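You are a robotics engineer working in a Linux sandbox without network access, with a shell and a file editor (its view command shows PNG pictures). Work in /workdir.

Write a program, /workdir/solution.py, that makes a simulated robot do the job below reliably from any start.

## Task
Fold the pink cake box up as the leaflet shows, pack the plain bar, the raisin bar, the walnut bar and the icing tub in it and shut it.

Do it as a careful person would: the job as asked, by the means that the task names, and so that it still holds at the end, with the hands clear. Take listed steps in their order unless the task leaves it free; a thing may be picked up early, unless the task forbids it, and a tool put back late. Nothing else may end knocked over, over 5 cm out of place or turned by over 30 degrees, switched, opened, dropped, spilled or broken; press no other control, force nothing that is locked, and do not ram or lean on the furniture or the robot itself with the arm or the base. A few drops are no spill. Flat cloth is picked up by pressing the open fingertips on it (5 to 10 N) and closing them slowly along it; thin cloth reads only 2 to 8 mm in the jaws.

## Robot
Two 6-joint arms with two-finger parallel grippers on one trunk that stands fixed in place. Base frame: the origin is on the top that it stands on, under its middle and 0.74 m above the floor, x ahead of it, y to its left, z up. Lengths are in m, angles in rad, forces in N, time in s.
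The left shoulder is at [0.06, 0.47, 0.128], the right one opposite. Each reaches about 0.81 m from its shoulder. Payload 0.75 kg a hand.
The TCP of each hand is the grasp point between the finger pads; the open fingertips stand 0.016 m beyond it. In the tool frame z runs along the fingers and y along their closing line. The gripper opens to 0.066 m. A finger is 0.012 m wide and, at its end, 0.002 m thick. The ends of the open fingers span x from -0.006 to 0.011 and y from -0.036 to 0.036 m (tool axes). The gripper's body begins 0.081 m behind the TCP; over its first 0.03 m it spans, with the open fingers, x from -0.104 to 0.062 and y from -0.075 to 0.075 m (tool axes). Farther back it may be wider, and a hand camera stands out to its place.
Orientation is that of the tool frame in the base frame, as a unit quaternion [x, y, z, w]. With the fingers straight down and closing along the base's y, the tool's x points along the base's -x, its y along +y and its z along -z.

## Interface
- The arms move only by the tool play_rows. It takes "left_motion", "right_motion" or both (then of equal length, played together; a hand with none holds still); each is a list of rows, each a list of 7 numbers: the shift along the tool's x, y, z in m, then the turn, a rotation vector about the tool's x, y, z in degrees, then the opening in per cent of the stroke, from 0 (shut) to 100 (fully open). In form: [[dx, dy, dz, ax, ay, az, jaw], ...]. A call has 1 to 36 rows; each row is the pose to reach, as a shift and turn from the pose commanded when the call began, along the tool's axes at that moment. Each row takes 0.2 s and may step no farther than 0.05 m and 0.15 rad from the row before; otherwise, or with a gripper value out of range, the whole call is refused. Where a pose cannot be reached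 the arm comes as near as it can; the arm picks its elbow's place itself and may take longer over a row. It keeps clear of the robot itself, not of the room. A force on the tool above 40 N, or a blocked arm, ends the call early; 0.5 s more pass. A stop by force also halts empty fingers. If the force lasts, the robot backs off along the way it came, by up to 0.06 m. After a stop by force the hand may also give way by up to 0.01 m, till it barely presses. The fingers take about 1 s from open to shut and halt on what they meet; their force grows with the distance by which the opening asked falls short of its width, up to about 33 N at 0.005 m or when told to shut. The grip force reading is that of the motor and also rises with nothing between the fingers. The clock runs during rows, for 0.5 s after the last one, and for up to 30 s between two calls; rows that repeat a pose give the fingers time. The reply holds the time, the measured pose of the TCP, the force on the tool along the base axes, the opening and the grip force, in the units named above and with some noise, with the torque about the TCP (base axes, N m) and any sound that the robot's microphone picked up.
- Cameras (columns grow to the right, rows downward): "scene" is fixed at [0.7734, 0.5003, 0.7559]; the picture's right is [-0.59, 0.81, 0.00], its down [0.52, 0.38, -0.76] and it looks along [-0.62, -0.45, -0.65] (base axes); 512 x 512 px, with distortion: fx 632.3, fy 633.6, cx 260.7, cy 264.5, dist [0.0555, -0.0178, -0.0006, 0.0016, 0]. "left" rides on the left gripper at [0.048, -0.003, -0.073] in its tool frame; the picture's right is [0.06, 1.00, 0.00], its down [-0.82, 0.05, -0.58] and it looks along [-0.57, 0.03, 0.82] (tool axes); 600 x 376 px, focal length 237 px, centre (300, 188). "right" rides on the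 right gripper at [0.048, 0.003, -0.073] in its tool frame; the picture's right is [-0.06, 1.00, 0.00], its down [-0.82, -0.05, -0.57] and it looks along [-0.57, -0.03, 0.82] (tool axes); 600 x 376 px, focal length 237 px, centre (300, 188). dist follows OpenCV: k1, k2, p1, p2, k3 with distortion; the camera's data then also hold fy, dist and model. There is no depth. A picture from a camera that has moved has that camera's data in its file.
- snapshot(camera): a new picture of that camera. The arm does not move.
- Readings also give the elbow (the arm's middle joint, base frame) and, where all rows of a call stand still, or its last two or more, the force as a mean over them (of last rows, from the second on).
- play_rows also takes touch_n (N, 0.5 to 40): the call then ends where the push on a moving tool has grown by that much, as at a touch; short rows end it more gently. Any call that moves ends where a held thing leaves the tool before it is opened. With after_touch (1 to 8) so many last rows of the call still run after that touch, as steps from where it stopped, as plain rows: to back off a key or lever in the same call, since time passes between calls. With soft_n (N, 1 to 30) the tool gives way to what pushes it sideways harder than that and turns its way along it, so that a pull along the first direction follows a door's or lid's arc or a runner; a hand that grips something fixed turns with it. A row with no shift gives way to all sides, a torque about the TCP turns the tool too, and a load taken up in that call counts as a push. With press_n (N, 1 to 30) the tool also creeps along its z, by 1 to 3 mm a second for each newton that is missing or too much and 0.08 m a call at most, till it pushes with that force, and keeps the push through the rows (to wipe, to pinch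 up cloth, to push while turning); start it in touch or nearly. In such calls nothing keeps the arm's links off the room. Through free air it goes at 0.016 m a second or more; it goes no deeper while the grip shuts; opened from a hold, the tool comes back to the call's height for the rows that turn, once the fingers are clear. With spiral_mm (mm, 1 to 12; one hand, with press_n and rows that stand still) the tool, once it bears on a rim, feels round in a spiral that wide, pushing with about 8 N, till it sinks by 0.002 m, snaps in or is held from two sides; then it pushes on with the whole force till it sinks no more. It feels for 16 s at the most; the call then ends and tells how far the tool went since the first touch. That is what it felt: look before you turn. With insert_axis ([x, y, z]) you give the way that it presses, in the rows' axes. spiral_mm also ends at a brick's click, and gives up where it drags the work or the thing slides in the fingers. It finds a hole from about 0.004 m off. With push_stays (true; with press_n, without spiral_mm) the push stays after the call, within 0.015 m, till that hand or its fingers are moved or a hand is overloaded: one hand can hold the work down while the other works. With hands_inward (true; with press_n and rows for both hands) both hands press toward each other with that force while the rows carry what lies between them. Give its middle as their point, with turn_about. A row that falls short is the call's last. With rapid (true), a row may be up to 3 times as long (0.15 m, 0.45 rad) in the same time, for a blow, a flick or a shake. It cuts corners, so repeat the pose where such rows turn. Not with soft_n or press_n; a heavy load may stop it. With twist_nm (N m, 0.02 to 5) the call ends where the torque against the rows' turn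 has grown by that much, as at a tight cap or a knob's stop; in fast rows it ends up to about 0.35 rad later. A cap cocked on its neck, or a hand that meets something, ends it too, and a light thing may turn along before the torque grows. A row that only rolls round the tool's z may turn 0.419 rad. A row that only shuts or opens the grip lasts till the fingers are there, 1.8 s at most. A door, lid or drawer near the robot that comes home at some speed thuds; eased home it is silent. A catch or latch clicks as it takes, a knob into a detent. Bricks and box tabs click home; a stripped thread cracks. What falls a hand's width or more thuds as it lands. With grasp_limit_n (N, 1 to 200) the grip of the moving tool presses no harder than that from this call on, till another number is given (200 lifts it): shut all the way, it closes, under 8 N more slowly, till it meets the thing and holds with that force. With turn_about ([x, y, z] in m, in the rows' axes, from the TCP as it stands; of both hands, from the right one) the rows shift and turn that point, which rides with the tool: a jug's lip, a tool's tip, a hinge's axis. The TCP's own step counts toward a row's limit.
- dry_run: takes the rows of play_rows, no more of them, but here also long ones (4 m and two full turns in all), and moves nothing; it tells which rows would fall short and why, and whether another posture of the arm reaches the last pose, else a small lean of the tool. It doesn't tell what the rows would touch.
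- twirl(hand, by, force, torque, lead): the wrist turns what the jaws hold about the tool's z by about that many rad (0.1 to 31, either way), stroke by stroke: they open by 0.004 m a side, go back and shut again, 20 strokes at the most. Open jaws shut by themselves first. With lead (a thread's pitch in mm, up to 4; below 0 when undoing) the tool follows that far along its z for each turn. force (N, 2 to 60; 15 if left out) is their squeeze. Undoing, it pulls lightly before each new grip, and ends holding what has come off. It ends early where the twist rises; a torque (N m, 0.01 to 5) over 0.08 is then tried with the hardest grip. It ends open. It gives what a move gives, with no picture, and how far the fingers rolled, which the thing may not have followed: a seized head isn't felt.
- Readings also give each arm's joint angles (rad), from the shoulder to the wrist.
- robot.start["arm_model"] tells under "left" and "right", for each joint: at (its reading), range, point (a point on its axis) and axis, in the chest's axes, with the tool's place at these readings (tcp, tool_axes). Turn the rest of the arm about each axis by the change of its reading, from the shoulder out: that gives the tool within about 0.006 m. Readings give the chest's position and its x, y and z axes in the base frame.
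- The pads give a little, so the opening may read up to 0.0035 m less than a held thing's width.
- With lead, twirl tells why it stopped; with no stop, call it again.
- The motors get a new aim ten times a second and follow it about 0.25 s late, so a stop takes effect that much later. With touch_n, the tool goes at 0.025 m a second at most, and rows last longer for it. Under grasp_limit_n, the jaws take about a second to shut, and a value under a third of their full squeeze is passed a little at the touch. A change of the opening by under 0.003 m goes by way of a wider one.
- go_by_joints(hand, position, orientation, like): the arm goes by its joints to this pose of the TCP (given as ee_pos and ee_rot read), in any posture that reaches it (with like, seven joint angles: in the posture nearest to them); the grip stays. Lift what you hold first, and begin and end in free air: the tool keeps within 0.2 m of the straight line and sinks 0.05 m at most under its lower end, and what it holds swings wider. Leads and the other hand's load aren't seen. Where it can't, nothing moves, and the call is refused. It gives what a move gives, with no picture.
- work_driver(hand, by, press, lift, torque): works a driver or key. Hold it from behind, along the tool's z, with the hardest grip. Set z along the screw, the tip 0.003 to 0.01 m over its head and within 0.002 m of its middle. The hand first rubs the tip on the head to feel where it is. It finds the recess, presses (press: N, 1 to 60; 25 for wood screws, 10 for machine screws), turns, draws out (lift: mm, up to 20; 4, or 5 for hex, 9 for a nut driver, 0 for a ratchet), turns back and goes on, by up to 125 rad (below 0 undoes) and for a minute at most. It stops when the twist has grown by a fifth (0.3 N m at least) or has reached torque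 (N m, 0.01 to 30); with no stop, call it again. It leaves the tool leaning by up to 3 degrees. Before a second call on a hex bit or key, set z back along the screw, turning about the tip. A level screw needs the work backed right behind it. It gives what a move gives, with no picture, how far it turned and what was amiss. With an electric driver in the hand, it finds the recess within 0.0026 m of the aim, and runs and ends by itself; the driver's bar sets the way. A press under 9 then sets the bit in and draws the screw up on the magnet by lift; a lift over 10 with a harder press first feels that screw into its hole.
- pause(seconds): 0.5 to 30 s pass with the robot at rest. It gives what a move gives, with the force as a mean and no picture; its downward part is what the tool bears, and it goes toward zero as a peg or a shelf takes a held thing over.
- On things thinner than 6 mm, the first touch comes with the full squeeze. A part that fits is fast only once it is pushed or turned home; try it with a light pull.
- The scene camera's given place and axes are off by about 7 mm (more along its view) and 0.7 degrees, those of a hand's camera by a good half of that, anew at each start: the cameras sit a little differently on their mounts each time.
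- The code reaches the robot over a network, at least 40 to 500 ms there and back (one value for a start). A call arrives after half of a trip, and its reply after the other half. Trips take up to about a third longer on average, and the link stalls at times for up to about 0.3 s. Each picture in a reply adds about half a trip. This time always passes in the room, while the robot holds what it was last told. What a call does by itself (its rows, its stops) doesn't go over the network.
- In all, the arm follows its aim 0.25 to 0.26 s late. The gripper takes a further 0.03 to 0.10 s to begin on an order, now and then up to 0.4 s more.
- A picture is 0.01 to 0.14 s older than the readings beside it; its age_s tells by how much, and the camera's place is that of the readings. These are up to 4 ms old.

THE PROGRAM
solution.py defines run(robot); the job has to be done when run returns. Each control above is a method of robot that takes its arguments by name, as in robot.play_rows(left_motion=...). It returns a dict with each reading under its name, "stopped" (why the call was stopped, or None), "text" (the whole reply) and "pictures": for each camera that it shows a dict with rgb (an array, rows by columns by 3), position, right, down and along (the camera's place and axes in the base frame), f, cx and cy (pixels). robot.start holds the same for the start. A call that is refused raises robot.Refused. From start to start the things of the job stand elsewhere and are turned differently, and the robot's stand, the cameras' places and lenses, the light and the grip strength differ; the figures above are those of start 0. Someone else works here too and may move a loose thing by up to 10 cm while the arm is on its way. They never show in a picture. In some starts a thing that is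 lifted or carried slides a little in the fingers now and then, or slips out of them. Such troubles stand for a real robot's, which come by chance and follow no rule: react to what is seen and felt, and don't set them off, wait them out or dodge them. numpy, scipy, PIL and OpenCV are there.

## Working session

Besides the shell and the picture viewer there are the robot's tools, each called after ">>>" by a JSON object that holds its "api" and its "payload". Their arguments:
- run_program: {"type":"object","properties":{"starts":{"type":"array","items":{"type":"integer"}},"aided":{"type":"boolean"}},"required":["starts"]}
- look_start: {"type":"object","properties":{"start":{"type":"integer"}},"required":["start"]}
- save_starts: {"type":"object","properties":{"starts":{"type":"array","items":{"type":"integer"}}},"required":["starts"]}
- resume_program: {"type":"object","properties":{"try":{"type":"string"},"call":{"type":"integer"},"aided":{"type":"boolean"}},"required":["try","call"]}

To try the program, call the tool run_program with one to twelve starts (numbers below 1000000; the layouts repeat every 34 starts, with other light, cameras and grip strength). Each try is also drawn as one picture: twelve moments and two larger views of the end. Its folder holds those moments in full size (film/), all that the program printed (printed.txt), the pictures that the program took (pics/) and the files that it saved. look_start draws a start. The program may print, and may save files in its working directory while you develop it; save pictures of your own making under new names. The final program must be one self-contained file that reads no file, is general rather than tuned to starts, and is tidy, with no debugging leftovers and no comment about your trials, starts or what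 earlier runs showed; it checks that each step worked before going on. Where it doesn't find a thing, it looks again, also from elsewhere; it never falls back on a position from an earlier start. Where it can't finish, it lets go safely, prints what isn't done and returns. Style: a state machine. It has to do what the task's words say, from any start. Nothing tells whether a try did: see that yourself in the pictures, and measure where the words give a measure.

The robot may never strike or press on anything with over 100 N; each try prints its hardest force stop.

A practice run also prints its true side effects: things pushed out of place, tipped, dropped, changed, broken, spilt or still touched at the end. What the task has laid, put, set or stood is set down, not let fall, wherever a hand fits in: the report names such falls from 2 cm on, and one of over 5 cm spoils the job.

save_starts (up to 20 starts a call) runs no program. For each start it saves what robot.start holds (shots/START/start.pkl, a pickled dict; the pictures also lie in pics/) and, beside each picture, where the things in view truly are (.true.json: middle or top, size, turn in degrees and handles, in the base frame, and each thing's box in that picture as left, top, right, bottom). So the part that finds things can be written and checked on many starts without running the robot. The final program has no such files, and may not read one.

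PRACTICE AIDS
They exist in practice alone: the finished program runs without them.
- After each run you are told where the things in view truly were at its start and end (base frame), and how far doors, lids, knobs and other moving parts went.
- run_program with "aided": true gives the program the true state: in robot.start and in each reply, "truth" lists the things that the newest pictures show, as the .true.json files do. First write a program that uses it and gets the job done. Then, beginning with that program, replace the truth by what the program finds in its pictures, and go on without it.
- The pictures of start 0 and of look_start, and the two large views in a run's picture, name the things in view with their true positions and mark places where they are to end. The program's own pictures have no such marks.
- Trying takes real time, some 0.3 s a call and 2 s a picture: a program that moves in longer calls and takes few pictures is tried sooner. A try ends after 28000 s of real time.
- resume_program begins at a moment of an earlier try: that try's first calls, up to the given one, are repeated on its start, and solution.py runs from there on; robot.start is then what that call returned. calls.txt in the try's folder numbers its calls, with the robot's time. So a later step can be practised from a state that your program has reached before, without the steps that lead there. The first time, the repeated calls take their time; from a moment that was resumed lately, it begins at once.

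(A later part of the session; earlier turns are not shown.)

```bash
cd /workdir; cat src/p6_steps.py src/p7_machine.py; cat dev/lib.py
```

```text
# ---------------------------------------------------------------- the steps

SLOTS = {"plain bar": (-20, -41), "raisin bar": (-20, 41), "walnut bar": (16, -36), "icing tub": (22, 42)}
SIDE_ROLL = ((10, 0), (25, 0), (40, 10), (48, 17), (55, 25), (62, 35), (68, 45), (72, 55), (76, 65), (78, 75), (80, 85),
             (83, 97), (85, 105))  # outer wall, and top and inner wall together


class Steps(Looks):
    """Each step is one attempt; it leaves in self.box what it expects to have come of it."""

    def drag(self, goal):
        """Slide the blank to a place with a fingertip on each side wall."""
        start, arms = self.box.place, list(self.arms.values())
        way = goal - start

        def spot(side, place):
            return Box(*place).at(-6, 118 * side, 8)

        def attitude(side, place):
            return Box(*place).axes @ facing(side, 30 * (self.box.angles["back"] > 20), 62)

        for side in SIDES:
            self.enter(side, (spot(side, start), attitude(side, start), 0), (0, 25, 100))
        self.rig.press({arm: arm.still(8) for arm in arms}, 8)
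        lead = {arm: arm.pose(arm.aim)[0] - spot(arm.side, start) for arm in arms}
        shares = np.linspace(0, 1, int(np.hypot(*way[:2]) / 5 + abs(way[2]) / 2) + 3)[1:]
        places = [start + way * vec(min(k / 0.7, 1), min(k / 0.7, 1), max(k - 0.2, 0) / 0.8) for k in shares]
        self.rig.press({arm: arm.line([(spot(arm.side, place) + lead[arm], attitude(arm.side, place))
                                       for place in places], 50) for arm in arms}, 8)
        for _ in range(3):
            misses = {arm: (spot(arm.side, goal) - arm.pose()[0]) * (1, 1, 0) for arm in arms}
            if max(map(np.linalg.norm, misses.values())) < 3:
                break
            self.rig.press({arm: arm.line([(arm.pose(arm.aim)[0] + misses[arm],), (None,)], 4) for arm in arms}, 8)
        self.box = Box(*goal, self.box.angles)
        for side in SIDES:
            self.release(side)

    def slide_tray(self, side, goal):
        """Slide the tray to a place by a finished side wall."""
        def grip(jaw):
            return self.station(side, (0, 93.5, 38), (0, 86, 90), jaw)

        self.enter(side, grip(44), (0, 0, 70))
        self.follow(side, [grip(0)] * 3)
        self.box = Box(*goal, self.box.angles)
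        self.follow(side, [grip(0)], 8, 3)
        self.follow(side, [grip(30)] * 2)
        self.leave(side, (0, 0, 30), (0, 20, 110))

    def back_wall(self, more):
        """Tip the blank over the table's edge, slip a finger under the lid, raise it, grip it and overbend the wall."""
        def spatula(wall, lid, jaw):
            point = (ramp(wall, (10, 55), (-126, -145)), ramp(wall, (10, 55), (80, 71)), -jaw / 60)
            attitude = (ramp(wall, (15, 70), (12, -24)), ramp(wall, (15, 60), (30, 0)), ramp(wall, (5, 55), (-50, -90)))
            return self.station(RIGHT, point, attitude, jaw, "lid", {"back": wall, "lid": lid}, (0, 0, -1))

        def fold(wall):
            force = (ramp(wall, (80, 110, 150), (3, 4, 1)), 0, ramp(wall, (90, 120, 150, 160), (0, -4, -12, -16)))
            return self.pushing(RIGHT, spatula(wall, min(82 - wall, 0), 0), force)

        wall, lid = self.box.angles["back"], self.box.angles["lid"]
        if wall < 20:
            self.enter(LEFT, self.station(LEFT, (102, -72, 10), (10, 54, 0)), (0, 20, 70))
            self.follow(LEFT, [self.station(LEFT, (99, -72, -14), (10, 54, 0))], 2.5)
            self.note("seesaw")
            beside, under = (self.station(RIGHT, (x, y, 7), (12, 30, -50), 60, finger=(0, 0, -1))
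                             for x, y in ((-129, 135), (-126, 82)))
            self.enter(RIGHT, beside, (0, 0, 120), -1)
            self.follow(RIGHT, [under], 10)
            self.leave(LEFT, (0, 0, 18), (0, 0, 60))
            self.hold(LEFT, 28, -10, (30, 52, 0), 20)
            self.glance()
            self.note("held")
            self.follow(RIGHT, [spatula(angle, 0, 60) for angle in range(10, 71, 10)])
        else:
            self.hold(LEFT, 28, -10, (30, 52, 0), 20)
            tip, hand, _ = spatula(wall, lid, 0)
            self.enter(RIGHT, (tip, hand, 50), (-18, 90, 20), -1)
            self.follow(RIGHT, [spatula(wall, lid, 0)] * 3)
        self.follow(RIGHT, [spatula(75, 0, 4 * (wall < 20))] + [spatula(75, 0, 0)] * 4)
        self.note("gripped")
        if self.arms[RIGHT].width < 0.5:
            raise Setback("the lid is not between the fingers")
        self.follow(RIGHT, [fold(angle) for angle in np.linspace(80, 158, 9)])
        deepest, arm = spatula(164 + more, -82 - more, 0)[0][2], self.arms[RIGHT]
        for _ in range(4):
            self.note("deeper")
            if arm.pose()[0][2] < deepest + 1 or np.linalg.norm(arm.force) > 29:
                break
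            tip, hand = arm.pose(arm.aim)
            self.follow(RIGHT, [(tip - UP * min(arm.pose()[0][2] - deepest + 1.5, 4), hand), (None,)])
        self.rig.pause(15)
        self.note("overbent", {"back": 162, "lid": -80})
        self.follow(RIGHT, [spatula(angle, 81 - angle, 0) for angle in (145, 130, 115, 100)]
                    + [self.station(RIGHT, (-145, 71, 0), (-24, 0, -90), 44, "lid", {"back": 94, "lid": -26})])
        self.box = self.box.bent({"back": 88, "lid": -40})
        self.leave(RIGHT, (-8, 35, 8), (-18, 80, 18), (0, 80, 130))
        self.release(LEFT)

    def front_wall(self, more):
        """Come up under the front wall where it hangs over the edge, and push it over."""
        def push(angle):
            radius = ramp(angle, (10, 90), (52, 44))
            gap = ramp(angle, (90, 140), (5, 1.5))
            point = (61 + radius * cos(angle) + gap * sin(angle), 15, 1 + radius * sin(angle) - gap * cos(angle))
            return self.station(RIGHT, point, (45, ramp(angle, (90, 160), (40, 55)), 0))

        self.hold(LEFT, -18, 55, (15, 54, 0))
        self.enter(RIGHT, self.station(RIGHT, (135, 15, -18), (45, 40, 0)))
        self.follow(RIGHT, [self.station(RIGHT, (114, 15, -14), (45, 40, 0))] + [push(a) for a in range(15, 76, 15)])
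        self.track(RIGHT, [push(angle) for angle in [90, 105, 120, 135, 145] + [153 + more] * 3], limit=16)
        self.note("overbent", {"front": 160})
        self.rig.pause(15)
        self.follow(RIGHT, [push(a) for a in range(140, 79, -15)])
        self.box = self.box.bent({"front": 90})
        self.leave(RIGHT, (15, 10, 10), (30, 30, 80))
        self.release(LEFT)

    def ears(self, side, walls, deepest):
        """Sweep each ear round with one finger while the other keeps its wall upright."""
        def sweep(angle, outside=None):
            radius = ramp(angle, (0, 90, 150), (44, 38, 32))
            x, y = 61 - radius * sin(angle) + 3 * max(cos(angle), 0), 93.5 + radius * cos(angle) + 3 * sin(angle)
            outside = outside or ramp(angle, (15, 75, 110, 140), (55, 80, 80, 64))
            jaw = (outside - x) * cos(heading) + max(93.5 - y, 0) * sin(heading)
            return self.station(side, (end * x, y, 24), (heading, 33, 0), max(jaw, 0), finger=(-end, 0, 0))

        self.hold(-side, -8, 25, (20, 62, 0))
        for wall in walls:
            end, heading = (1, 0) if wall == "front" else (-1, 22)
            self.enter(side, self.station(side, (end * 114, 128, 24), (heading, 33, 0)), (0, 10, 70))
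            self.follow(side, [sweep(angle) for angle in range(-30, 121, 15)], 12)
            lead = self.track(side, [sweep(min(angle, deepest)) for angle in (130, 142, 150, deepest)])
            self.rig.pause(2)
            self.note("swept")
            self.track(side, [sweep(138, 59), sweep(130, 56), sweep(130, 55)], lead * 0.5)
            self.note("squared")
            self.follow(side, [sweep(120, 62), sweep(105, 66), sweep(90, 72)], 12)
            self.box = self.box.bent({(wall + " ear", side): 87})
            self.leave(side, (0, 30, 5), (0, 50, 75))
        self.release(-side)

    def side_wall(self, side):
        """Come up under the inner wall's overhanging corner, roll it over the ears and pinch it home."""
        def roll(outer, fold):
            angles = {("outer", side): outer, ("top", side): fold / 2, ("inner", side): fold / 2}
            x, radius = ramp(outer, (15, 65), (49, 0)), ramp(fold, (0, 70, 110, 180), (45, 43, 37, 36))
            point = self.on_panel(side, ("inner", side), (x, 157.7 + radius, -3), angles)
            attitude = (ramp(outer, (15, 65), (15, 0)), ramp(outer + fold, (30, 180, 240), (40, 66, 86)), 90)
            outside = ramp(fold, (85, 97, 120, 170), (116, 104, 101, 98))
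            jaw = min((outside - point[1]) / sin(attitude[1]), 60) if fold >= 85 else ramp(fold, (20, 55), (0, 60))
            return self.station(side, point, attitude, max(jaw, 0) * (outer > 50), finger=(0, -1, 0))

        def prop(outer):
            point = (0, 96 + 40 * cos(outer) + 4 * sin(outer), 40 * sin(outer) - 4 * cos(outer))
            return self.station(side, point, (0, ramp(outer, (40, 88), (26, 50)), 90), STROKE, finger=(0, 1, 0))

        now = vec(self.box.angles["outer", side], self.box.angles["top", side] + self.box.angles["inner", side])
        self.hold(-side, -8, 27, (10, 63, 90))
        if now.sum() < 45:
            self.enter(side, self.station(side, (51, 232, -20), (15, 40, 90)))
            self.follow(side, [self.station(side, (50, 205, -18), (15, 40, 90))] + [roll(*a) for a in SIDE_ROLL[:3]])
            path = SIDE_ROLL[3:]
        else:
            self.enter(side, prop(min(now[0], 80) - 14), (0, 60, 35))
            self.track(side, [prop(angle) for angle in np.linspace(min(now[0], 80), 88, 4)])
            self.note("propped", {("outer", side): 85})
            path = SIDE_ROLL[-2:]
        lead = self.track(side, [roll(*angles) for angles in path])
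        self.note("level", {("outer", side): 85, ("top", side): 52, ("inner", side): 52})
        self.track(side, [roll(*angles) for angles in ((86, 115), (87, 130), (88, 145), (89, 160), (90, 172))], lead)
        self.box = self.box.bent({("outer", side): 90, ("top", side): 85, ("inner", side): 95})
        self.follow(side, [self.station(side, (0, 93, 22), (0, 86, 90), 0)] * 4)
        self.note("pinched")
        self.follow(side, [self.station(side, (0, 93, 22), (0, 86, 90), 30)])
        self.leave(side, (0, 5, 45), (0, 50, 110))
        self.release(-side)

    def wing(self, side, more):
        """Grip a wing and twist it in, then sweep it on with one finger and pinch it toward the lid."""
        def twist(angle, jaw, back=0.0, lid=-15):
            point = (-118 - 82 * cos(lid + 15) - back * cos(15), 118 + back * sin(15), 82 * sin(lid + 15))
            return self.station(side, point, (-75, 0, -90), jaw, ("wing", side), {"lid": -15, ("wing", side): angle})

        def sweep(angle, lid=-15, gap=0.0, up=0.0):
            x, radius = ramp(angle, (90, 159), (-190, -198)) - up, ramp(angle, (130, 159), (36, 40))
            off = ramp(angle, (90, 159), (5, 1)) + gap
            y, z = 88 + radius * cos(angle) + off * sin(angle), radius * sin(angle) - off * cos(angle)
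            lean = 76 * sin(lid + 15)
            return self.fork(side, (x, y, z + lean), (x, min(y, 76) + gap, lean - 1.5 - gap), (0.83, -0.56, 0),
                             "lid", {"lid": -15})

        now = self.box.angles["wing", side]
        self.hold(-side, 18, 15, (0, 72, 90))
        if now < 20:
            self.enter(side, twist(now, 56, 0, self.box.angles["lid"]), (-20, 15, 55))
            self.follow(side, [twist(now, 0)] * 3)
            self.note("gripped", {"lid": -15})
            self.follow(side, [twist(angle, 0) for angle in range(14, 113, 14)], 9, 7)
            self.rig.pause(2)
            self.follow(side, [twist(90, 0), twist(70, 0), twist(62, 24)], 9, 7)
            self.note("let go", {("wing", side): 60})
            self.rig.move(self.arms[side], twist(62, 24, 42), sweep(50, -30, 22, 40), sweep(50, -30, 16))
        else:
            self.enter(side, sweep(50, -30, 16), (-20, 25, 55))
        self.follow(side, [sweep(50, -30, 6), sweep(55, -20)])
        self.track(side, [sweep(angle) for angle in (62, 76, 90, 105, 120, 135, 147, 156 + more)])
        self.note("pinched", {("wing", side): 156})
        self.rig.pause(6)
        self.follow(side, [sweep(135, -28), sweep(110, -38), sweep(85, -40, 12)], 12)
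        self.box = self.box.bent({("wing", side): 91, "lid": -31})
        self.leave(side, (-5, 30, 15), (-10, 70, 70))
        self.release(-side)

    def pick(self, name):
        """Go down to a thing, looking at it anew on the way, and grip it; gives the hand's lean."""
        arm, width = self.arms[LEFT], 46 if name == "icing tub" else 40

        def grip(height):
            place, heading = self.things[name]
            lean = ramp(np.hypot(place[0] - 60, place[1] - 470), (120, 150), (12, 0))
            return place + height * UP, tool(heading, 90 + lean), lean

        self.seek(name)
        self.rig.swing(arm, arm.posture(*grip(75)[:2]), STROKE)
        self.spot(name)
        self.rig.reach(arm, (*grip(30)[:2], width + 20))
        self.spot(name)
        tip, hand, lean = grip(4)
        self.rig.move(arm, (tip, hand), step=6)
        self.rig.settle(arm, tip, hand)
        self.rig.move(arm, (None, None, 0), grasp_limit_n=20)
        self.note("gripped")
        if abs(arm.width - width + 1) > 5:
            raise Setback(f"the {name} is not between the fingers")
        return lean

    def pack(self, name):
        """Carry a thing into the box; those of the back row are then nudged up to the back wall."""
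        arm, (x, y), tub = self.arms[LEFT], SLOTS[name], name == "icing tub"
        lean, width = self.pick(name), arm.width

        def at(x, z, tilt, jaw=0.0):
            return self.box.at(x, y, z), self.box.axes @ ry(np.radians(tilt)) @ tool(0 if tub else -90, 90 + lean), jaw

        tilt = 8 if x < 0 else 0 if tub else -4
        self.rig.move(arm, (arm.pose()[0] + 28 * UP,), step=10)
        self.rig.move(arm, (self.box.at(15, 165, 44), at(0, 0, 0)[1]))
        self.rig.look(arm)
        self.rig.move(arm, (self.box.at(15, 155, 74),), (self.box.at(15, 60, 74),), at(x, 70, tilt), at(x, 36, tilt))
        self.rig.reach(arm, at(x, 14, tilt), step=8)
        self.rig.look(arm)
        self.note("low")
        self.rig.move(arm, at(x, 6 + abs(tilt) / 3, tilt), step=4)
        self.rig.move(arm, (None, None, width + 8), (None,), grasp_limit_n=200)
        self.note("open")
        if x < 0:
            self.follow(LEFT, [at(x + 2, 20, 22, width + 8), at(-39, 22, 26, width + 4)], 5)
            self.rig.move(arm, at(-28, 36, 22, width), at(0, 90, 4, width), step=12)
        else:
            self.rig.move(arm, at(x, 35, tilt, width + 8), at(x, 90, 0, width + 8), step=12)
        self.rig.move(arm, (self.box.at(20, 150, 105), at(0, 0, 0)[1]), step=30)

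    def back_up(self):
        """Stand the left fingertips against the back wall."""
        def behind(gap):
            return self.station(LEFT, (-66 - gap, 38, 26), (-52, 48, -165))
< truncated lines 271-294 >
...56), grip(27, 46), grip(27, 46, 40)], 12, 6)
        self.box = self.box.bent({"lid": 22, "tuck": 46})
        self.leave(RIGHT, (0, 35, 0), (0, 70, 60))
        self.back_off()

    def shut(self):
        """Straddle the tuck's crease, bend the tuck in behind the front wall and press the lid home."""
        def straddle(lid, tuck, push=0.0, off_lid=0.0, off_tuck=0.0, radius=39):
            self.box.place[:2] = self.box.at(self.box.own(self.arms[LEFT].pose()[0])[0] + 69, 0, 0)[:2]
            angles = {"lid": lid, "tuck": tuck}
            on_lid = self.on_panel(RIGHT, "lid", (-220, -32, -2 - off_lid), angles)
            on_tuck = self.on_panel(RIGHT, "tuck", (-238 - radius, -32, -2 - off_tuck), angles)
            way = np.cross((0, 1, 0), unit(on_tuck - on_lid)) - vec(0, 0.6, 0)
            return *self.fork(RIGHT, on_tuck, on_lid, way), -push * sin(lid), 0, -push * cos(lid)

        def go(lead, *stages):
            return self.track(RIGHT, (straddle(*stage) for stage in stages), lead)

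        self.back_up()
        lid, tuck = self.box.angles["lid"], self.box.angles["tuck"]
        low = np.clip(lid, 50, 57)
        self.enter(RIGHT, straddle(lid, tuck, 0, 10, 10)[:3], (-10, 30, 50))
        lead = go((0, 0, 0), *((angle, tuck, 0, 0, 4) for angle in (lid, (lid + low) / 2, low, low)))
        self.note("lowered", {"lid": 50})
        lead = go(lead, (low, tuck + 8, 1.5, 1), (low, 72, 2.7, 3), (low + 1, 88, 3.6, 3), (low + 2, 101, 4.3, 2))
        lead = go(lead, (58, 110, 4.7, 1), (62, 111, 4.7), (66, 111, 4.7))
        self.note("entering", {"lid": 66, "tuck": 111})
        lead = go(lead, (70, 109, 4.7, 0, 0, 35), (74, 106, 4, 0, 0, 28), (77, 101, 2, 0, 0, 20))
        self.note("in", {"lid": 77, "tuck": 100})
        lead = go(lead * 0.5, (80, 97, 0, 0, 10, 15), (85, 93, 0, 0, 13, 18), (89, 90, 0, 0, 12, 18), (92, 88, 0, 0, 12, 18))
        self.box = self.box.bent({"lid": 91, "tuck": 89})
        self.note("down")
        go(lead, (92, 88, 0, 0, 5, 18), (92, 88, 0, 0, 0, 18))
        self.note("squared")
        self.rig.pause(5)
        self.leave(RIGHT, (12, 0, 16), (15, 30, 100))
        self.back_off()


# ---------------------------------------------------------------- the state machine

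LIFTING_PLACE = vec(-52, -100, 25)  # x from the table's edge, y, yaw: the lid is clear of the robot's pole
WORKING_PLACE = vec(-30, -95, 0)
PACKING_PLACE = vec(235, -2, 0)  # x from the robot
SIDE_NAMES = {LEFT: "left", RIGHT: "right"}


class Job(Steps):
    """Each state looks at what was last seen, and either makes one more attempt or names the next state."""

    def __init__(self, robot):
        super().__init__(robot)
        self.attempts = Counter()
        self.state = "start"
        self.states = {"start": self.state_start, "back wall": self.state_back_wall, "front wall": self.state_front_wall,
                       "ears": self.state_ears, "side walls": self.state_side_walls, "wings": self.state_wings,
                       "packing": self.state_packing, "shutting": self.state_shutting}

    def run(self):
        while self.state != "done":
            self.state = self.states[self.state]() or self.state

    def attempt(self, task, step, *arguments, limit=4):
        """Make one attempt at a task, then get the hands clear and look at what came of it."""
        if self.attempts[task] >= limit:
            raise Failed(f"could not {task}")
        self.attempts[task] += 1
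        try:
            step(*arguments)
        except (Setback, self.rig.robot.Refused) as trouble:
            print(f"Trying to {task}: {trouble}")
            self.retreat()
        self.observe()
        self.note(task, None)

    def short(self, hinge, angle, task):
        """Whether a crease is short of an angle; each repeated attempt lets a little more pass."""
        return self.box.angles[hinge] < angle - 2 * max(self.attempts[task] - 1, 0)

    def astray(self, goal, slack):
        """Whether the box lies off a place by more than a slack at the ends of its side flaps."""
        x, y, yaw = np.abs(self.box.place - goal)
        return x + 205 * sin(yaw) > slack or y > 12

    def locked(self, side):
        angles = self.box.angles
        return angles["outer", side] > 82 and angles["top", side] + angles["inner", side] > 168

    def line_up(self, place, slack):
        """Bring the box to a place at the table's edge; tells whether it was there already."""
        goal, task = place + vec(self.edge, 0, 0), f"line the box up for the {self.state}"
        if not self.astray(goal, slack + 1.5 * self.attempts[task]):
            return True
        finished = [side for side in SIDES if self.locked(side)]
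        self.attempt(task, *((self.slide_tray, finished[0]) if finished else (self.drag,)), goal, limit=7)
        return False

    def state_start(self):
        self.find()
        self.survey()
        return "back wall"

    def state_back_wall(self):
        task = "fold the back wall"
        if not self.short("back", 82, task):
            return "front wall"
        if self.line_up(LIFTING_PLACE, 12 if self.box.angles["back"] < 20 else 30):
            self.attempt(task, self.back_wall, 2 * (self.box.angles["back"] > 65))

    def state_front_wall(self):
        task = "fold the front wall"
        if not self.short("front", 84, task):
            return "ears"
        if self.line_up(WORKING_PLACE, 8):
            self.attempt(task, self.front_wall, 4 * (self.box.angles["front"] > 65))

    def state_ears(self):
        for side in SIDES:
            task = f"fold the {SIDE_NAMES[side]} ears"
            walls = [wall for wall in ("front", "back") if self.short((wall + " ear", side), 70, task)]
            if walls:
                if self.line_up(WORKING_PLACE, 25):
                    self.attempt(task, self.ears, side, walls, 154 + 2 * self.attempts[task])
                return None
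        return "side walls"

    def state_side_walls(self):
        for side in SIDES:
            if not self.locked(side):
                leaning = [wall for wall in ("front", "back") if self.short(wall, 82, "stand the walls up")]
                if leaning and not self.locked(-side):
                    self.attempt("stand the walls up", self.ears, -side, leaning, 130)
                elif self.box.angles["outer", side] > 25 or self.line_up(WORKING_PLACE, 9):
                    self.attempt(f"roll the {SIDE_NAMES[side]} wall", self.side_wall, side)
                return None
        return "wings"

    def at_packing_place(self):
        if not self.astray(PACKING_PLACE, 24):
            return True
        self.attempt("slide the tray to the things", self.slide_tray, LEFT, PACKING_PLACE, limit=7)
        return False

    def state_wings(self):
        for side in SIDES:
            task = f"fold the {SIDE_NAMES[side]} wing"
            if self.short(("wing", side), 86, task):
                if self.at_packing_place():
                    self.attempt(task, self.wing, side, 4 * (self.box.angles["wing", side] > 70))
                return None
        return "packing"

    def packed(self, name):
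        if name not in self.things:
            return False
        x, y, _ = self.box.own(self.things[name][0])
        return abs(x) < 50 and abs(y) < 60

    def state_packing(self):
        for name in SLOTS:
            if not self.packed(name):
                if self.at_packing_place():
                    self.attempt(f"pack the {name}", self.pack, name)
                return None
        return "shutting"

    def state_shutting(self):
        angles = self.box.angles
        if angles["lid"] > 84 and angles["tuck"] > 75:
            return "done"
        if angles["tuck"] < 30 or angles["lid"] < 5:
            if self.at_packing_place():
                self.attempt("crease the tuck", self.crease)
        else:
            self.attempt("shut the lid", self.shut)


def run(robot):
    Job(robot).run()
"""development: loads src/p*.py into one namespace"""
import glob,pickle,json,sys,os,time
for _f in sorted(glob.glob('/workdir/src/p[0-9]*.py')): exec(compile(open(_f).read(),_f,'exec'))
np.set_printoptions(precision=1,suppress=True,linewidth=170)
def overlay(view,box,name=None,col=(255,255,0)):
    im=cv2.resize(np.ascontiguousarray(view.rgb[...,::-1]),None,fx=2,fy=2,interpolation=cv2.INTER_CUBIC)
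    for P in box.outlines().values():
        for a,b in zip(P,np.roll(P,-1,0)):
            Q=a+(b-a)*np.linspace(0,1,12)[:,None]; Q=Q[(Q-view.place)@view.axes[:,2]>15]
            if len(Q)>1: cv2.polylines(im,[np.round((view.project(Q)*2+.5)*8).astype(np.int32)],False,col,1,cv2.LINE_AA,3)
    if name: cv2.imwrite(name,im)
    return im
TN={'front wall':'front','back wall':'back','lid':'lid','tuck flap':'tuck'}
for _n,_s in(('left',-1),('right',1)):
    for _a,_b in(('front ear','front ear'),('back ear','back ear'),('lid wing','wing'),('outer wall','outer'),('wall top','top'),('inner wall','inner')): TN[f'{_n} {_a}']=(_b,_s)
def sn(k): return k if isinstance(k,str) else {'front ear':'fe','back ear':'be','outer':'out','inner':'in'}.get(k[0],k[0])+'+-'[k[1]<0]
class Spy:
    """counts calls, keeps truth, saves the job's state for resuming"""
    def __init__(s,robot,resume=None):
        s.r=robot; s.start=robot.start; s.Refused=robot.Refused; s.n=0; s.T={}; s.states={}; s.log=[]; s.resume=resume; s.job=None; s.keep(robot.start)
    only=None
    def keep(s,r):
        for t in r.get('truth') or []: s.T[t['name'].replace('pink cake box ','')]=dict(t,n=s.n)
    def __getattr__(s,name):
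        def call(**kw):
            s.n+=1; r=getattr(s.r,name)(**kw); s.keep(r)
            if r.get('stopped'): print(f'  STOP[{s.n}]',r['stopped'][:110])
            for k in r:
                if 'out of reach' in k: print(f'  SHORT[{s.n}]',k[:5],str(r[k])[:120])
                if 'sound' in k or 'heard' in k: print(f'  SOUND[{s.n}]',k,r[k])
            if name=='snapshot':
                c=kw['camera']; cv2.imwrite(f'{s.n:03d}_{c}.png',r['pictures'][c]['rgb'][...,::-1])
            s.log.append((s.n,name,{k:v for k,v in r.items() if k not in('pictures','truth','text')},{c:{k:v for k,v in p.items() if k!='rgb'} for c,p in r.get('pictures',{}).items()},s.truebox() if s.T else None,{a.side:a.errors.copy() for a in s.job.arms.values()} if s.job else None,{k:dict(t) for k,t in s.T.items()} if name=='snapshot' else None,(s.job.box.place.copy(),dict(s.job.box.angles),s.job.state,s.job.edge) if s.job and s.job.box and name=='snapshot' else None))
            return r
        return call
    def attach(s,job):
        s.job=job
        if s.resume:
            st=pickle.load(open(f'/workdir/runs/{s.resume[0]}/state{s.resume[1]}.pkl','rb')); s.n=s.resume[1]
            s.T={**st['T'],**{k:dict(v,n=s.n) for k,v in s.T.items()}}
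            for side,d in st['arms'].items(): job.arms[side].__dict__.update(d)
            for k,v in st['job'].items(): setattr(job,k,v)
            job.box=Box(*st['box'][0],st['box'][1]); job.rig.scene_pose=st['scene']
        return job
    def mark(s,tag='',quiet=False):
        j=s.job
        pickle.dump(dict(T=s.T,arms={k:dict(a.__dict__) for k,a in j.arms.items()},box=(j.box.place,j.box.angles),scene=j.rig.scene_pose,
            job={k:v for k,v in j.__dict__.items() if k not in('rig','arms','box','sightings','pics','marks','states','talk') and not callable(v)}),open(f'state{s.n}.pkl','wb'))
        pickle.dump(s.log,open('log.pkl','wb')); quiet or print(f'MARK {s.n} {tag}')
    def truebox(s):
        b=s.T['pink cake box']; return vec(b['centre'][0]*1000,b['centre'][1]*1000,wrap(b['yaw']-90,180)),{TN[k]:t['now'] for k,t in s.T.items() if k in TN},b['tilt'],b['centre'][2]*1000
    def tr(s,tag='',every=False):
        p,A,tilt,z=s.truebox()
        print(f'[{s.n}] {tag} box{p}'+(f' tilt{tilt} z{z:.0f}' if tilt or z>1.5 else ''),' '.join(f"{sn(TN[k])}={t['now']:.0f}" for k,t in s.T.items() if k in TN and (t['n']==s.n or every and t['n']>=s.n-5) and abs(t['now'])>1.5 and (not s.only or sn(TN[k]).rstrip('+-') in s.only)))
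    def st(s,arm,tag=''):
        b=s.job.box; p=b.axes.T@(arm.pose()[0]-b.at(0,0,0)); print(f'[{s.n}] {tag} {arm.name[0]} tip{p} F{b.axes.T@arm.force} w{arm.width:.0f}')
    def sync(s):
        p,A,_,_=s.truebox(); s.job.box=Box(*p,A); return s.job.box
class DevJob(Job):
    """aided: truth replaces what is seen"""
    def note(s,tag,*more):
        d=s.rig.robot
        if more and more[0] is None:
            print('==',tag,s.attempts[tag],f"t={s.rig.reply['clock']:.0f}",end=' '); d.tr('',True)
            if 'pack' in tag: items(d)
            d.mark('',True)
            if s.rig.reply['clock']>s.budget or d.truebox()[3]<-30: raise Failed('dev budget or box fell')
            return
        more=[m for m in more if not isinstance(m,dict)]
        if more: print(tag,*more); return
        if s.pics: s.rig.look()
        if s.pics or s.talk: d.tr('  '+tag)
        for a in s.arms.values():
            if s.talk and a.pose()[0][2]<170 and np.abs(a.q-s.seen.get(a.side,0)).max()>.006: d.st(a,'   ')
            s.seen[a.side]=a.q
        if s.marks: d.mark('',True)
    pics=marks=talk=False; budget=1650; seen={}
    def survey(s):
        Job.survey(s); gauge(s.rig.robot,s); s.observe(); s.rig.robot.mark('surveyed')
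    def observe(s):
        s.watch(); s.rig.robot.sync(); s.truth_things()
    def truth_things(s):
        d=s.rig.robot; s.things={n:item(d,n) for n in SLOTS if n in d.T}
    def glance(s): s.rig.look(); s.box.place=s.rig.robot.truebox()[0]
    def seek(s,name): Job.seek(s,name); s.truth_things()
    def spot(s,name): Job.spot(s,name); s.truth_things()
def gauge(d,j):
    off=j.box.place-d.truebox()[0]; print('gauge',off)
    for a in j.arms.values(): a.errors[6:8]-=off[:2]
    j.edge-=off[0]; d.sync()
def begin(robot,resume=None):
    d=Spy(robot,resume); j=d.attach(DevJob(d)); return d,j,j.rig,j.arms[LEFT],j.arms[RIGHT]
def item(d,name):
    t=d.T[name]; return vec(t['centre'][0]*1000,t['centre'][1]*1000,t['foot_top_z'][0]*1000),(-90 if 'tub' in name else wrap(t['yaw']+90,180)-90)
def items(d):
    b=Box(*d.truebox()[0])
    print('items',' | '.join(f"{n[:3]}{b.axes.T@(1000*vec(*d.T[n]['centre'])-b.at(0,0,0))} y{wrap(d.T[n]['yaw']-90-b.place[2],180):.0f} t{d.T[n]['tilt']}" for n in SLOTS if n in d.T and d.T[n]['n']>=d.n-5))
def whole(robot,resume=None,cls=None,**opts):
    """runs the machine; prints go to out.txt, only a digest to the reply"""
    import traceback,contextlib
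    with open('out.txt','w',buffering=1) as f, contextlib.redirect_stdout(f):
        d=Spy(robot,resume); j=d.attach((cls or DevJob)(d)); j.__dict__.update(opts); t0=time.time()
        try:
            if resume: j.observe()
            j.run(); end='DONE'
        except Exception as e: end='FAILED '+repr(e); traceback.print_exc(file=f)
        d.mark('end')
    print(end,j.state,{k:v for k,v in j.attempts.items() if v>1},f'real {time.time()-t0:.0f}s')
```

```bash
cd /workdir; sed -n 262,296p src/p6_steps.py; cat src/p3_vision.py; cat dev/h.py
```

```text
            self.rig.move(arm, at(-28, 36, 22, width), at(0, 90, 4, width), step=12)
        else:
            self.rig.move(arm, at(x, 35, tilt, width + 8), at(x, 90, 0, width + 8), step=12)
        self.rig.move(arm, (self.box.at(20, 150, 105), at(0, 0, 0)[1]), step=30)

    def back_up(self):
        """Stand the left fingertips against the back wall."""
        def behind(gap):
            return self.station(LEFT, (-66 - gap, 38, 26), (-52, 48, -165))

        self.enter(LEFT, behind(20), (-10, 110, 60))
        self.rig.reach(self.arms[LEFT], behind(0), step=5)

    def back_off(self):
        self.leave(LEFT, (-18, 10, 8), (-30, 120, 70))

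    def crease(self):
        """Grip the tuck by its corner and roll it and the lid forward, which creases both."""
        def grip(lid, tuck, jaw=0.0):
            return self.station(RIGHT, (-272, 67, 0), (-15, 0, -90), jaw, "tuck", {"lid": lid, "tuck": tuck})

        start = vec(self.box.angles["lid"], self.box.angles["tuck"])
        upright = np.maximum(start, (14, 12))
        self.enter(RIGHT, grip(*start, 62), (0, 50, 15), -1)
        self.follow(RIGHT, [grip(*start)] * 3)
        self.note("gripped")
        self.follow(RIGHT, [grip(*angles) for angles in np.linspace(start, upright, 5)], 12, 6)
        self.note("half", {"lid": 14, "tuck": 12})
        self.back_up()
        self.follow(RIGHT, [grip(*angles) for angles in np.linspace(upright, (52, 84), 7)], 9, 6)
        self.note("rolled", {"lid": 52, "tuck": 84})
        self.rig.pause(3)
        self.follow(RIGHT, [grip(42, 70), grip(33, 56), grip(27, 46), grip(27, 46, 40)], 12, 6)
        self.box = self.box.bent({"lid": 22, "tuck": 46})
        self.leave(RIGHT, (0, 35, 0), (0, 70, 60))

# ---------------------------------------------------------------- seeing the card

def sample(image, uv):
    return ndimage.map_coordinates(image, [uv[..., 1], uv[..., 0]], order=1, mode="nearest")


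class View:
    """A picture, its camera, and which of its pixels show card or bare table."""

    def __init__(self, picture):
        self.rgb = np.asarray(picture["rgb"])
        self.place = 1000 * vec(*picture["position"])
        self.axes = Rotation.from_matrix(np.column_stack([picture[k] for k in ("right", "down", "along")])).as_matrix()
        self.focal = vec(picture["f"], picture.get("fy") or picture["f"])
        self.centre = vec(picture["cx"], picture["cy"])
        self.lens = picture.get("dist")
        self.arm = self.q = None
        red, green, blue = np.moveaxis(cv2.GaussianBlur(self.rgb.astype(np.float32), (0, 0), 0.7) + 4, 2, 0)
        self.magenta, self.warmth, self.light = np.log(red * blue / green ** 2), np.log(red / blue), red
        self.rosiness = (red + blue) / 2 - green
        likely = (self.magenta > 0.17) & (red > 110) & (np.abs(self.warmth - 0.25) < 0.3)
        magenta, warmth = (np.median(self.magenta[likely]), np.median(self.warmth[likely])) if likely.sum() > 300 \
            else (0.33, 0.25)
        self.card = ((self.magenta > magenta - 0.17) & (np.abs(self.warmth - warmth - 0.03) < 0.2)
                     & (red > 70)).astype(np.float32)
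        self.table = ((self.magenta < magenta - 0.39) & (np.abs(self.warmth - warmth + 0.25) < 0.2)
                      & (green > 60)).astype(np.float32)

    def project(self, points):
        local = (points - self.place) @ self.axes
        depth = np.maximum(local[..., 2], 5.0)
        x, y = local[..., 0] / depth, local[..., 1] / depth
        if self.lens is not None:
            k1, k2, p1, p2, k3 = self.lens
            r = np.minimum(x * x + y * y, 1.0)
            gain = 1 + k1 * r + k2 * r ** 2 + k3 * r ** 3
            x, y = x * gain + 2 * p1 * x * y + p2 * (r + 2 * x * x), y * gain + p1 * (r + 2 * y * y) + 2 * p2 * x * y
        return np.stack([x, y], -1) * self.focal + self.centre

    def holds(self, uv):
        rows, columns = self.card.shape
        return (uv[..., 0] > 1) & (uv[..., 0] < columns - 2) & (uv[..., 1] > 1) & (uv[..., 1] < rows - 2)

    def cover(self, polygons):
        """Mask of what some polygons in space cover in the picture."""
        mask = np.zeros(self.card.shape, np.uint8)
        for corners in polygons:
            depth, kept = (corners - self.place) @ self.axes[:, 2] - 10, []
            for a, b, da, db in zip(corners, np.roll(corners, -1, 0), depth, np.roll(depth, -1)):
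                kept += [a] * int(da > 0) + ([a + (b - a) * da / (da - db)] if da * db < 0 else [])
            if len(kept) > 2:
                cv2.fillPoly(mask, [np.round(self.project(np.array(kept)) * 8).astype(np.int32)], 1, cv2.LINE_8, 3)
        return mask

    def on_plane(self, image, xs, ys, height):
        """An image laid out on a level plane: rows along x, columns along y."""
        grid = np.stack(np.meshgrid(xs, ys, [height], indexing="ij"), -1)[:, :, 0]
        uv = self.project(grid)
        uv[(grid - self.place) @ self.axes[:, 2] < 10] = -9
        return cv2.remap(image, *np.moveaxis(uv.astype(np.float32), 2, 0), cv2.INTER_LINEAR)


def find_blank(views, cell=4.0):
    """The flat blank's rough place, by trying every place and turn on the table; and the share of it that shows."""
    xs, ys = np.arange(-320, 720, cell), np.arange(-640, 560, cell)
    card = np.max([view.on_plane(view.card, xs, ys, 2) for view in views], 0)
    table = np.max([view.on_plane(view.table, xs, ys, 2) for view in views], 0)
    half, best = int(320 / cell), (-np.inf, None)
    for yaw in range(-60, 61, 2):
        shape = np.zeros((2 * half + 1, 2 * half + 1), np.float32)
        for corners in Box(0, 0, yaw).outlines().values():
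            cv2.fillPoly(shape, [np.round((corners[:, 1::-1] / cell + half) * 8).astype(np.int32)], 1, cv2.LINE_8, 3)
        border = cv2.dilate(shape, np.ones((9, 9))) - shape
        score = (cv2.matchTemplate(card, shape - border, cv2.TM_CCORR)
                 - cv2.matchTemplate(table, shape, cv2.TM_CCORR)) / shape.sum()
        i, j = np.unravel_index(np.argmax(score), score.shape)
        if score[i, j] > best[0]:
            best = (score[i, j], Box(xs[i + half], ys[j + half], yaw))
    return best[1], best[0]


def find_table_edge(views):
    """The x at which the table's top ends in front."""
    xs, ys = np.arange(240, 460, 1.0), np.arange(-420, 420, 2.0)
    votes = 0
    for view in views:
        table = view.on_plane(view.table, xs, ys, 0)
        other = view.on_plane(1 - np.maximum(view.table, view.card), xs, ys, 0)
        inside, beyond = (ndimage.uniform_filter1d(a, 16, 0) for a in (table, other))
        votes = votes + (inside[:-16] * beyond[16:]).sum(1)
    return float(xs[np.argmax(votes) + 8] - 0.5)


def match_edges(view, box, radius):
    """Pair the box's silhouette with the card's edges in a picture: points, panels, gradients and misses in px."""
    frames, outlines = box.frames(), box.outlines()
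    points = np.vstack([RIMS[name][0] @ axes.T + shift for name, (axes, shift) in frames.items()])
    ways = np.vstack([RIMS[name][1] @ axes.T for name, (axes, _) in frames.items()])
    owners = np.concatenate([[k] * len(RIMS[name][0]) for k, name in enumerate(frames)])
    faces = np.array([axes[:, 2] for axes, _ in frames.values()])[owners]
    uv = view.project(points)
    slope = np.stack([view.project(points + e * 0.1) - uv for e in np.eye(3)], -1) * 10
    normal = unit(np.einsum("nij,nj->ni", slope, ways)) @ np.array([[0, 1], [-1, 0]])
    cover = view.cover(outlines.values()).astype(np.float32)
    sides = [np.max([sample(cover, uv + s * d * normal) for d in (2.5, 5)], 0) > 0.3 for s in (1, -1)]
    normal[sides[0]] *= -1
    gradient = np.einsum("ni,nij->nj", normal, slope)
    keep = (sides[0] != sides[1]) & view.holds(uv) & ((points - view.place) @ view.axes[:, 2] > 25)
    points, owners, normal, gradient, uv, faces = (a[keep] for a in (points, owners, normal, gradient, uv, faces))
    uv = uv + normal * HALF_CARD * np.abs((gradient * faces).sum(1))[:, None]

    offsets = np.arange(-radius - 3, radius + 3.1, 0.5)
    line = uv[:, None] + offsets[:, None] * normal[:, None]
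    card, bare, inside = (np.cumsum(np.pad(a, ((0, 0), (1, 0))), 1) / 6 for a in (
        sample(view.card, line), sample(view.table, line), view.holds(line).astype(float)))
    score = (2 * card[:, 6:-6] - card[:, :-12] - card[:, 12:]) * (inside[:, 12:] - inside[:, :-12] > 1.99)
    offsets, each = offsets[5:-6] + 0.25, np.arange(len(uv))
    best = np.argmax(score + 0.3 * (bare[:, 12:] - bare[:, 6:-6]) - 0.3 * np.abs(offsets) / radius, 1)
    miss = offsets[best]
    profile = sample(view.rosiness, uv[:, None] + (miss[:, None] + np.arange(-3, 3.1, 0.5))[..., None] * normal[:, None])
    high, low = profile[:, :2].mean(1)[:, None], profile[:, -2:].mean(1)[:, None]
    miss = miss + 6.5 * (np.clip((profile - low) / np.maximum(high - low, 1), 0, 1).mean(1) - 0.5)
    beyond = uv + (miss + 3)[:, None] * normal
    weight = np.where(sample(view.table, beyond) > 0.5, 1.0, np.where(sample(view.light, beyond) > 75, 0.4, 0.1))
    weight = weight * (score[each, best] > 0.7)
    return points, owners, gradient, miss, weight


def fit_box(views, box, radii, place_sd=(1e-3,) * 3, angle_sd=None, camera_sd=(1.0, 0.004)):
    """Move the box, its creases and the cameras, each within its doubt, till the silhouettes fit the pictures.

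    Gives the box, the information matrix (box, creases, cameras) and the number of edge points that agree.
    """
    angle_sd = angle_sd or {}
    box, names, order = box.bent({}), list(angle_sd), list(PANELS)
    first = 3 + len(names)
    prior = 1 / vec(*place_sd, *angle_sd.values(), *([camera_sd[0]] * 3 + [camera_sd[1]] * 3) * len(views)) ** 2
    total = np.zeros(len(prior))
    carried = {name: [name] for name in names}
    for family in carried.values():
        for name in HINGES:
            family += [name] if PANELS[name][0] in family else []
    for radius in radii:
        frames, blocks = box.frames(), []
        for k, view in enumerate(views):
            points, owners, gradient, miss, weight = match_edges(view, box, radius)
            slopes = np.zeros((len(points), len(prior)))
            slopes[:, :2] = gradient[:, :2]
            slopes[:, 2] = np.radians(np.cross(points - box.at(0, 0, 0), gradient)[:, 2])
            for column, name in enumerate(names, 3):
                (axes, shift), (_, crease, axis, _) = frames[name], PANELS[name]
                moment = np.cross(points - axes @ vec(*crease, 0) - shift, gradient) @ (axes @ vec(*axis, 0))
                slopes[:, column] = np.radians(moment) * np.isin(owners, [order.index(n) for n in carried[name]])
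            slopes[:, first + 6 * k:first + 6 * k + 6] = -np.c_[gradient, np.cross(points - view.place, gradient)]
            blocks.append((slopes, miss, weight))
        slopes, miss, weight = (np.concatenate(parts) for parts in zip(*blocks))
        scale, trust = max(radius / 4, 0.7), weight / (1 + (miss / radius) ** 2)
        for _ in range(6):
            information = slopes.T @ (slopes * trust[:, None]) / (2 * scale) ** 2
            step = np.linalg.solve(information + np.diag(prior), slopes.T @ (trust * miss) / (2 * scale) ** 2 - prior * total)
            trust = weight / (1 + ((miss - slopes @ step) / scale) ** 2) ** 2
        total += step
        box.place += step[:3]
        for name, change in zip(names, step[3:]):
            box.angles[name] += change
        for view, change in zip(views, step[first:].reshape(-1, 6)):
            view.place, view.axes = view.place + change[:3], turn(change[3:]) @ view.axes
    return box, information, float(trust.sum())


ERROR_SD = vec(0.012, 0.012, 0.012, 0.06, 0.05, 0.06, 5, 5, 5, 3, 3, 3, 0.005, 0.005, 0.005)


FINGER_CORNERS = np.array([[7.0, -33.3, 0], [7.0, 33.3, 0]])


def corner_rays(arm, errors):
    """Where the far corners of the open fingertips lie before the hand's camera, at unit depth."""
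    place, axes = camera_mount(arm.side)
    local = (FINGER_CORNERS - place - errors[9:12]) @ turn(errors[12:15]) @ axes
    return local[:, :2] / local[:, 2:]


def find_fingertips(arm, views):
    """The same corners as the pictures show them: the fingers are what stays dark in all of them."""
    light = np.percentile([view.light for view in views], 85, axis=0)
    rays = []
    for ray, inward in zip(corner_rays(arm, np.zeros(15)), (1, -1)):
        offsets = np.stack(np.meshgrid(*[np.arange(-28, 28, 0.25)] * 2), -1)
        uv = ray * views[0].focal + views[0].centre + offsets
        patch = sample(light, uv)
        dark = uv[patch < 0.45 * np.percentile(patch, 2) + 0.55 * np.percentile(patch, 90)]
        if not 0.03 < len(dark) / patch.size < 0.7:
            return None
        rays.append((dark[np.argmax(dark @ vec(0.55 * inward, -0.84))] - views[0].centre) / views[0].focal)
    return np.array(rays)


def calibrate(rig, box, sightings, fingertips):
    """The arms' errors and the blank's place that best explain where the hand cameras were seen to be.

    A sighting is (arm, joints, camera place and axes in the box frame, root of their information matrix).
    """
    def misfit(x):
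        errors, there = {RIGHT: x[3:18] * ERROR_SD, LEFT: x[18:] * ERROR_SD}, Box(*(box.place + x[:3]))
        parts = [x[:3] / 50, x[3:]]
        for arm, q, place, axes, root in sightings:
            own_place, own_axes = arm.camera(q, errors[arm.side])
            miss = root @ np.r_[there.axes.T @ (own_place - there.at(0, 0, 0)) - place,
                                turn_of(there.axes.T @ own_axes @ axes.T)]
            parts.append(miss / (1 + (miss @ miss) / 20) ** 0.35)
        for arm, rays in fingertips.items():
            miss = (corner_rays(arm, errors[arm.side]) - rays).ravel() / 0.005
            parts.append(miss / (1 + (miss @ miss) / 20) ** 0.35)
        return np.concatenate(parts)

    start = np.r_[np.zeros(3), rig.arms[RIGHT].errors / ERROR_SD, rig.arms[LEFT].errors / ERROR_SD]
    result = least_squares(misfit, start, method="lm", xtol=1e-4, ftol=1e-4)
    rig.arms[RIGHT].errors, rig.arms[LEFT].errors = result.x[3:18] * ERROR_SD, result.x[18:] * ERROR_SD
    return Box(*(box.place + result.x[:3])), result.fun[33:]


def sight(view, box, doubt):
    """Where a hand's camera was, seen from the flat blank; None if too little of the blank shows."""
    radii = [r for r in (50, 50, 35, 35, 25, 18, 12, 8, 6, 4, 3, 3) if r <= 50 * doubt]
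    _, information, support = fit_box([view], box, radii, camera_sd=(20 * doubt, 0.08 * doubt))
    if support < 40:
        return None
    into_box = np.kron(np.eye(2), box.axes.T)
    spread = np.linalg.inv(information[3:, 3:] + np.diag([1e-4] * 3 + [10.0] * 3))
    spread = into_box @ spread @ into_box.T + np.diag([0.6 ** 2] * 3 + [0.002 ** 2] * 3)
    return (view.arm, view.q, box.axes.T @ (view.place - box.at(0, 0, 0)), box.axes.T @ view.axes,
            np.linalg.inv(np.linalg.cholesky(spread)))

import sys; sys.path.insert(0,'/workdir/dev')
from lib import *
L=pickle.load(open(f'/workdir/runs/{sys.argv[1]}/log.pkl','rb')); a,b=int(sys.argv[2]),int(sys.argv[3]); side=int(sys.argv[4]); keys=sys.argv[5:]
for n,name,r,cams,tb,err,_,_ in L:
    if a<=n<=b and tb and name!="snapshot":
        arm=Arm(side,r); arm.errors=err[side]; B=Box(*tb[0])
        print(n,name[:5],f"t{r['clock']:.0f}",'tip',B.own(arm.pose()[0]),'F',B.axes.T@arm.force,f'w{arm.width:.0f}',tb[0],' '.join(f'{sn(k)}={v:.0f}' for k,v in tb[1].items() if sn(k) in keys))
```

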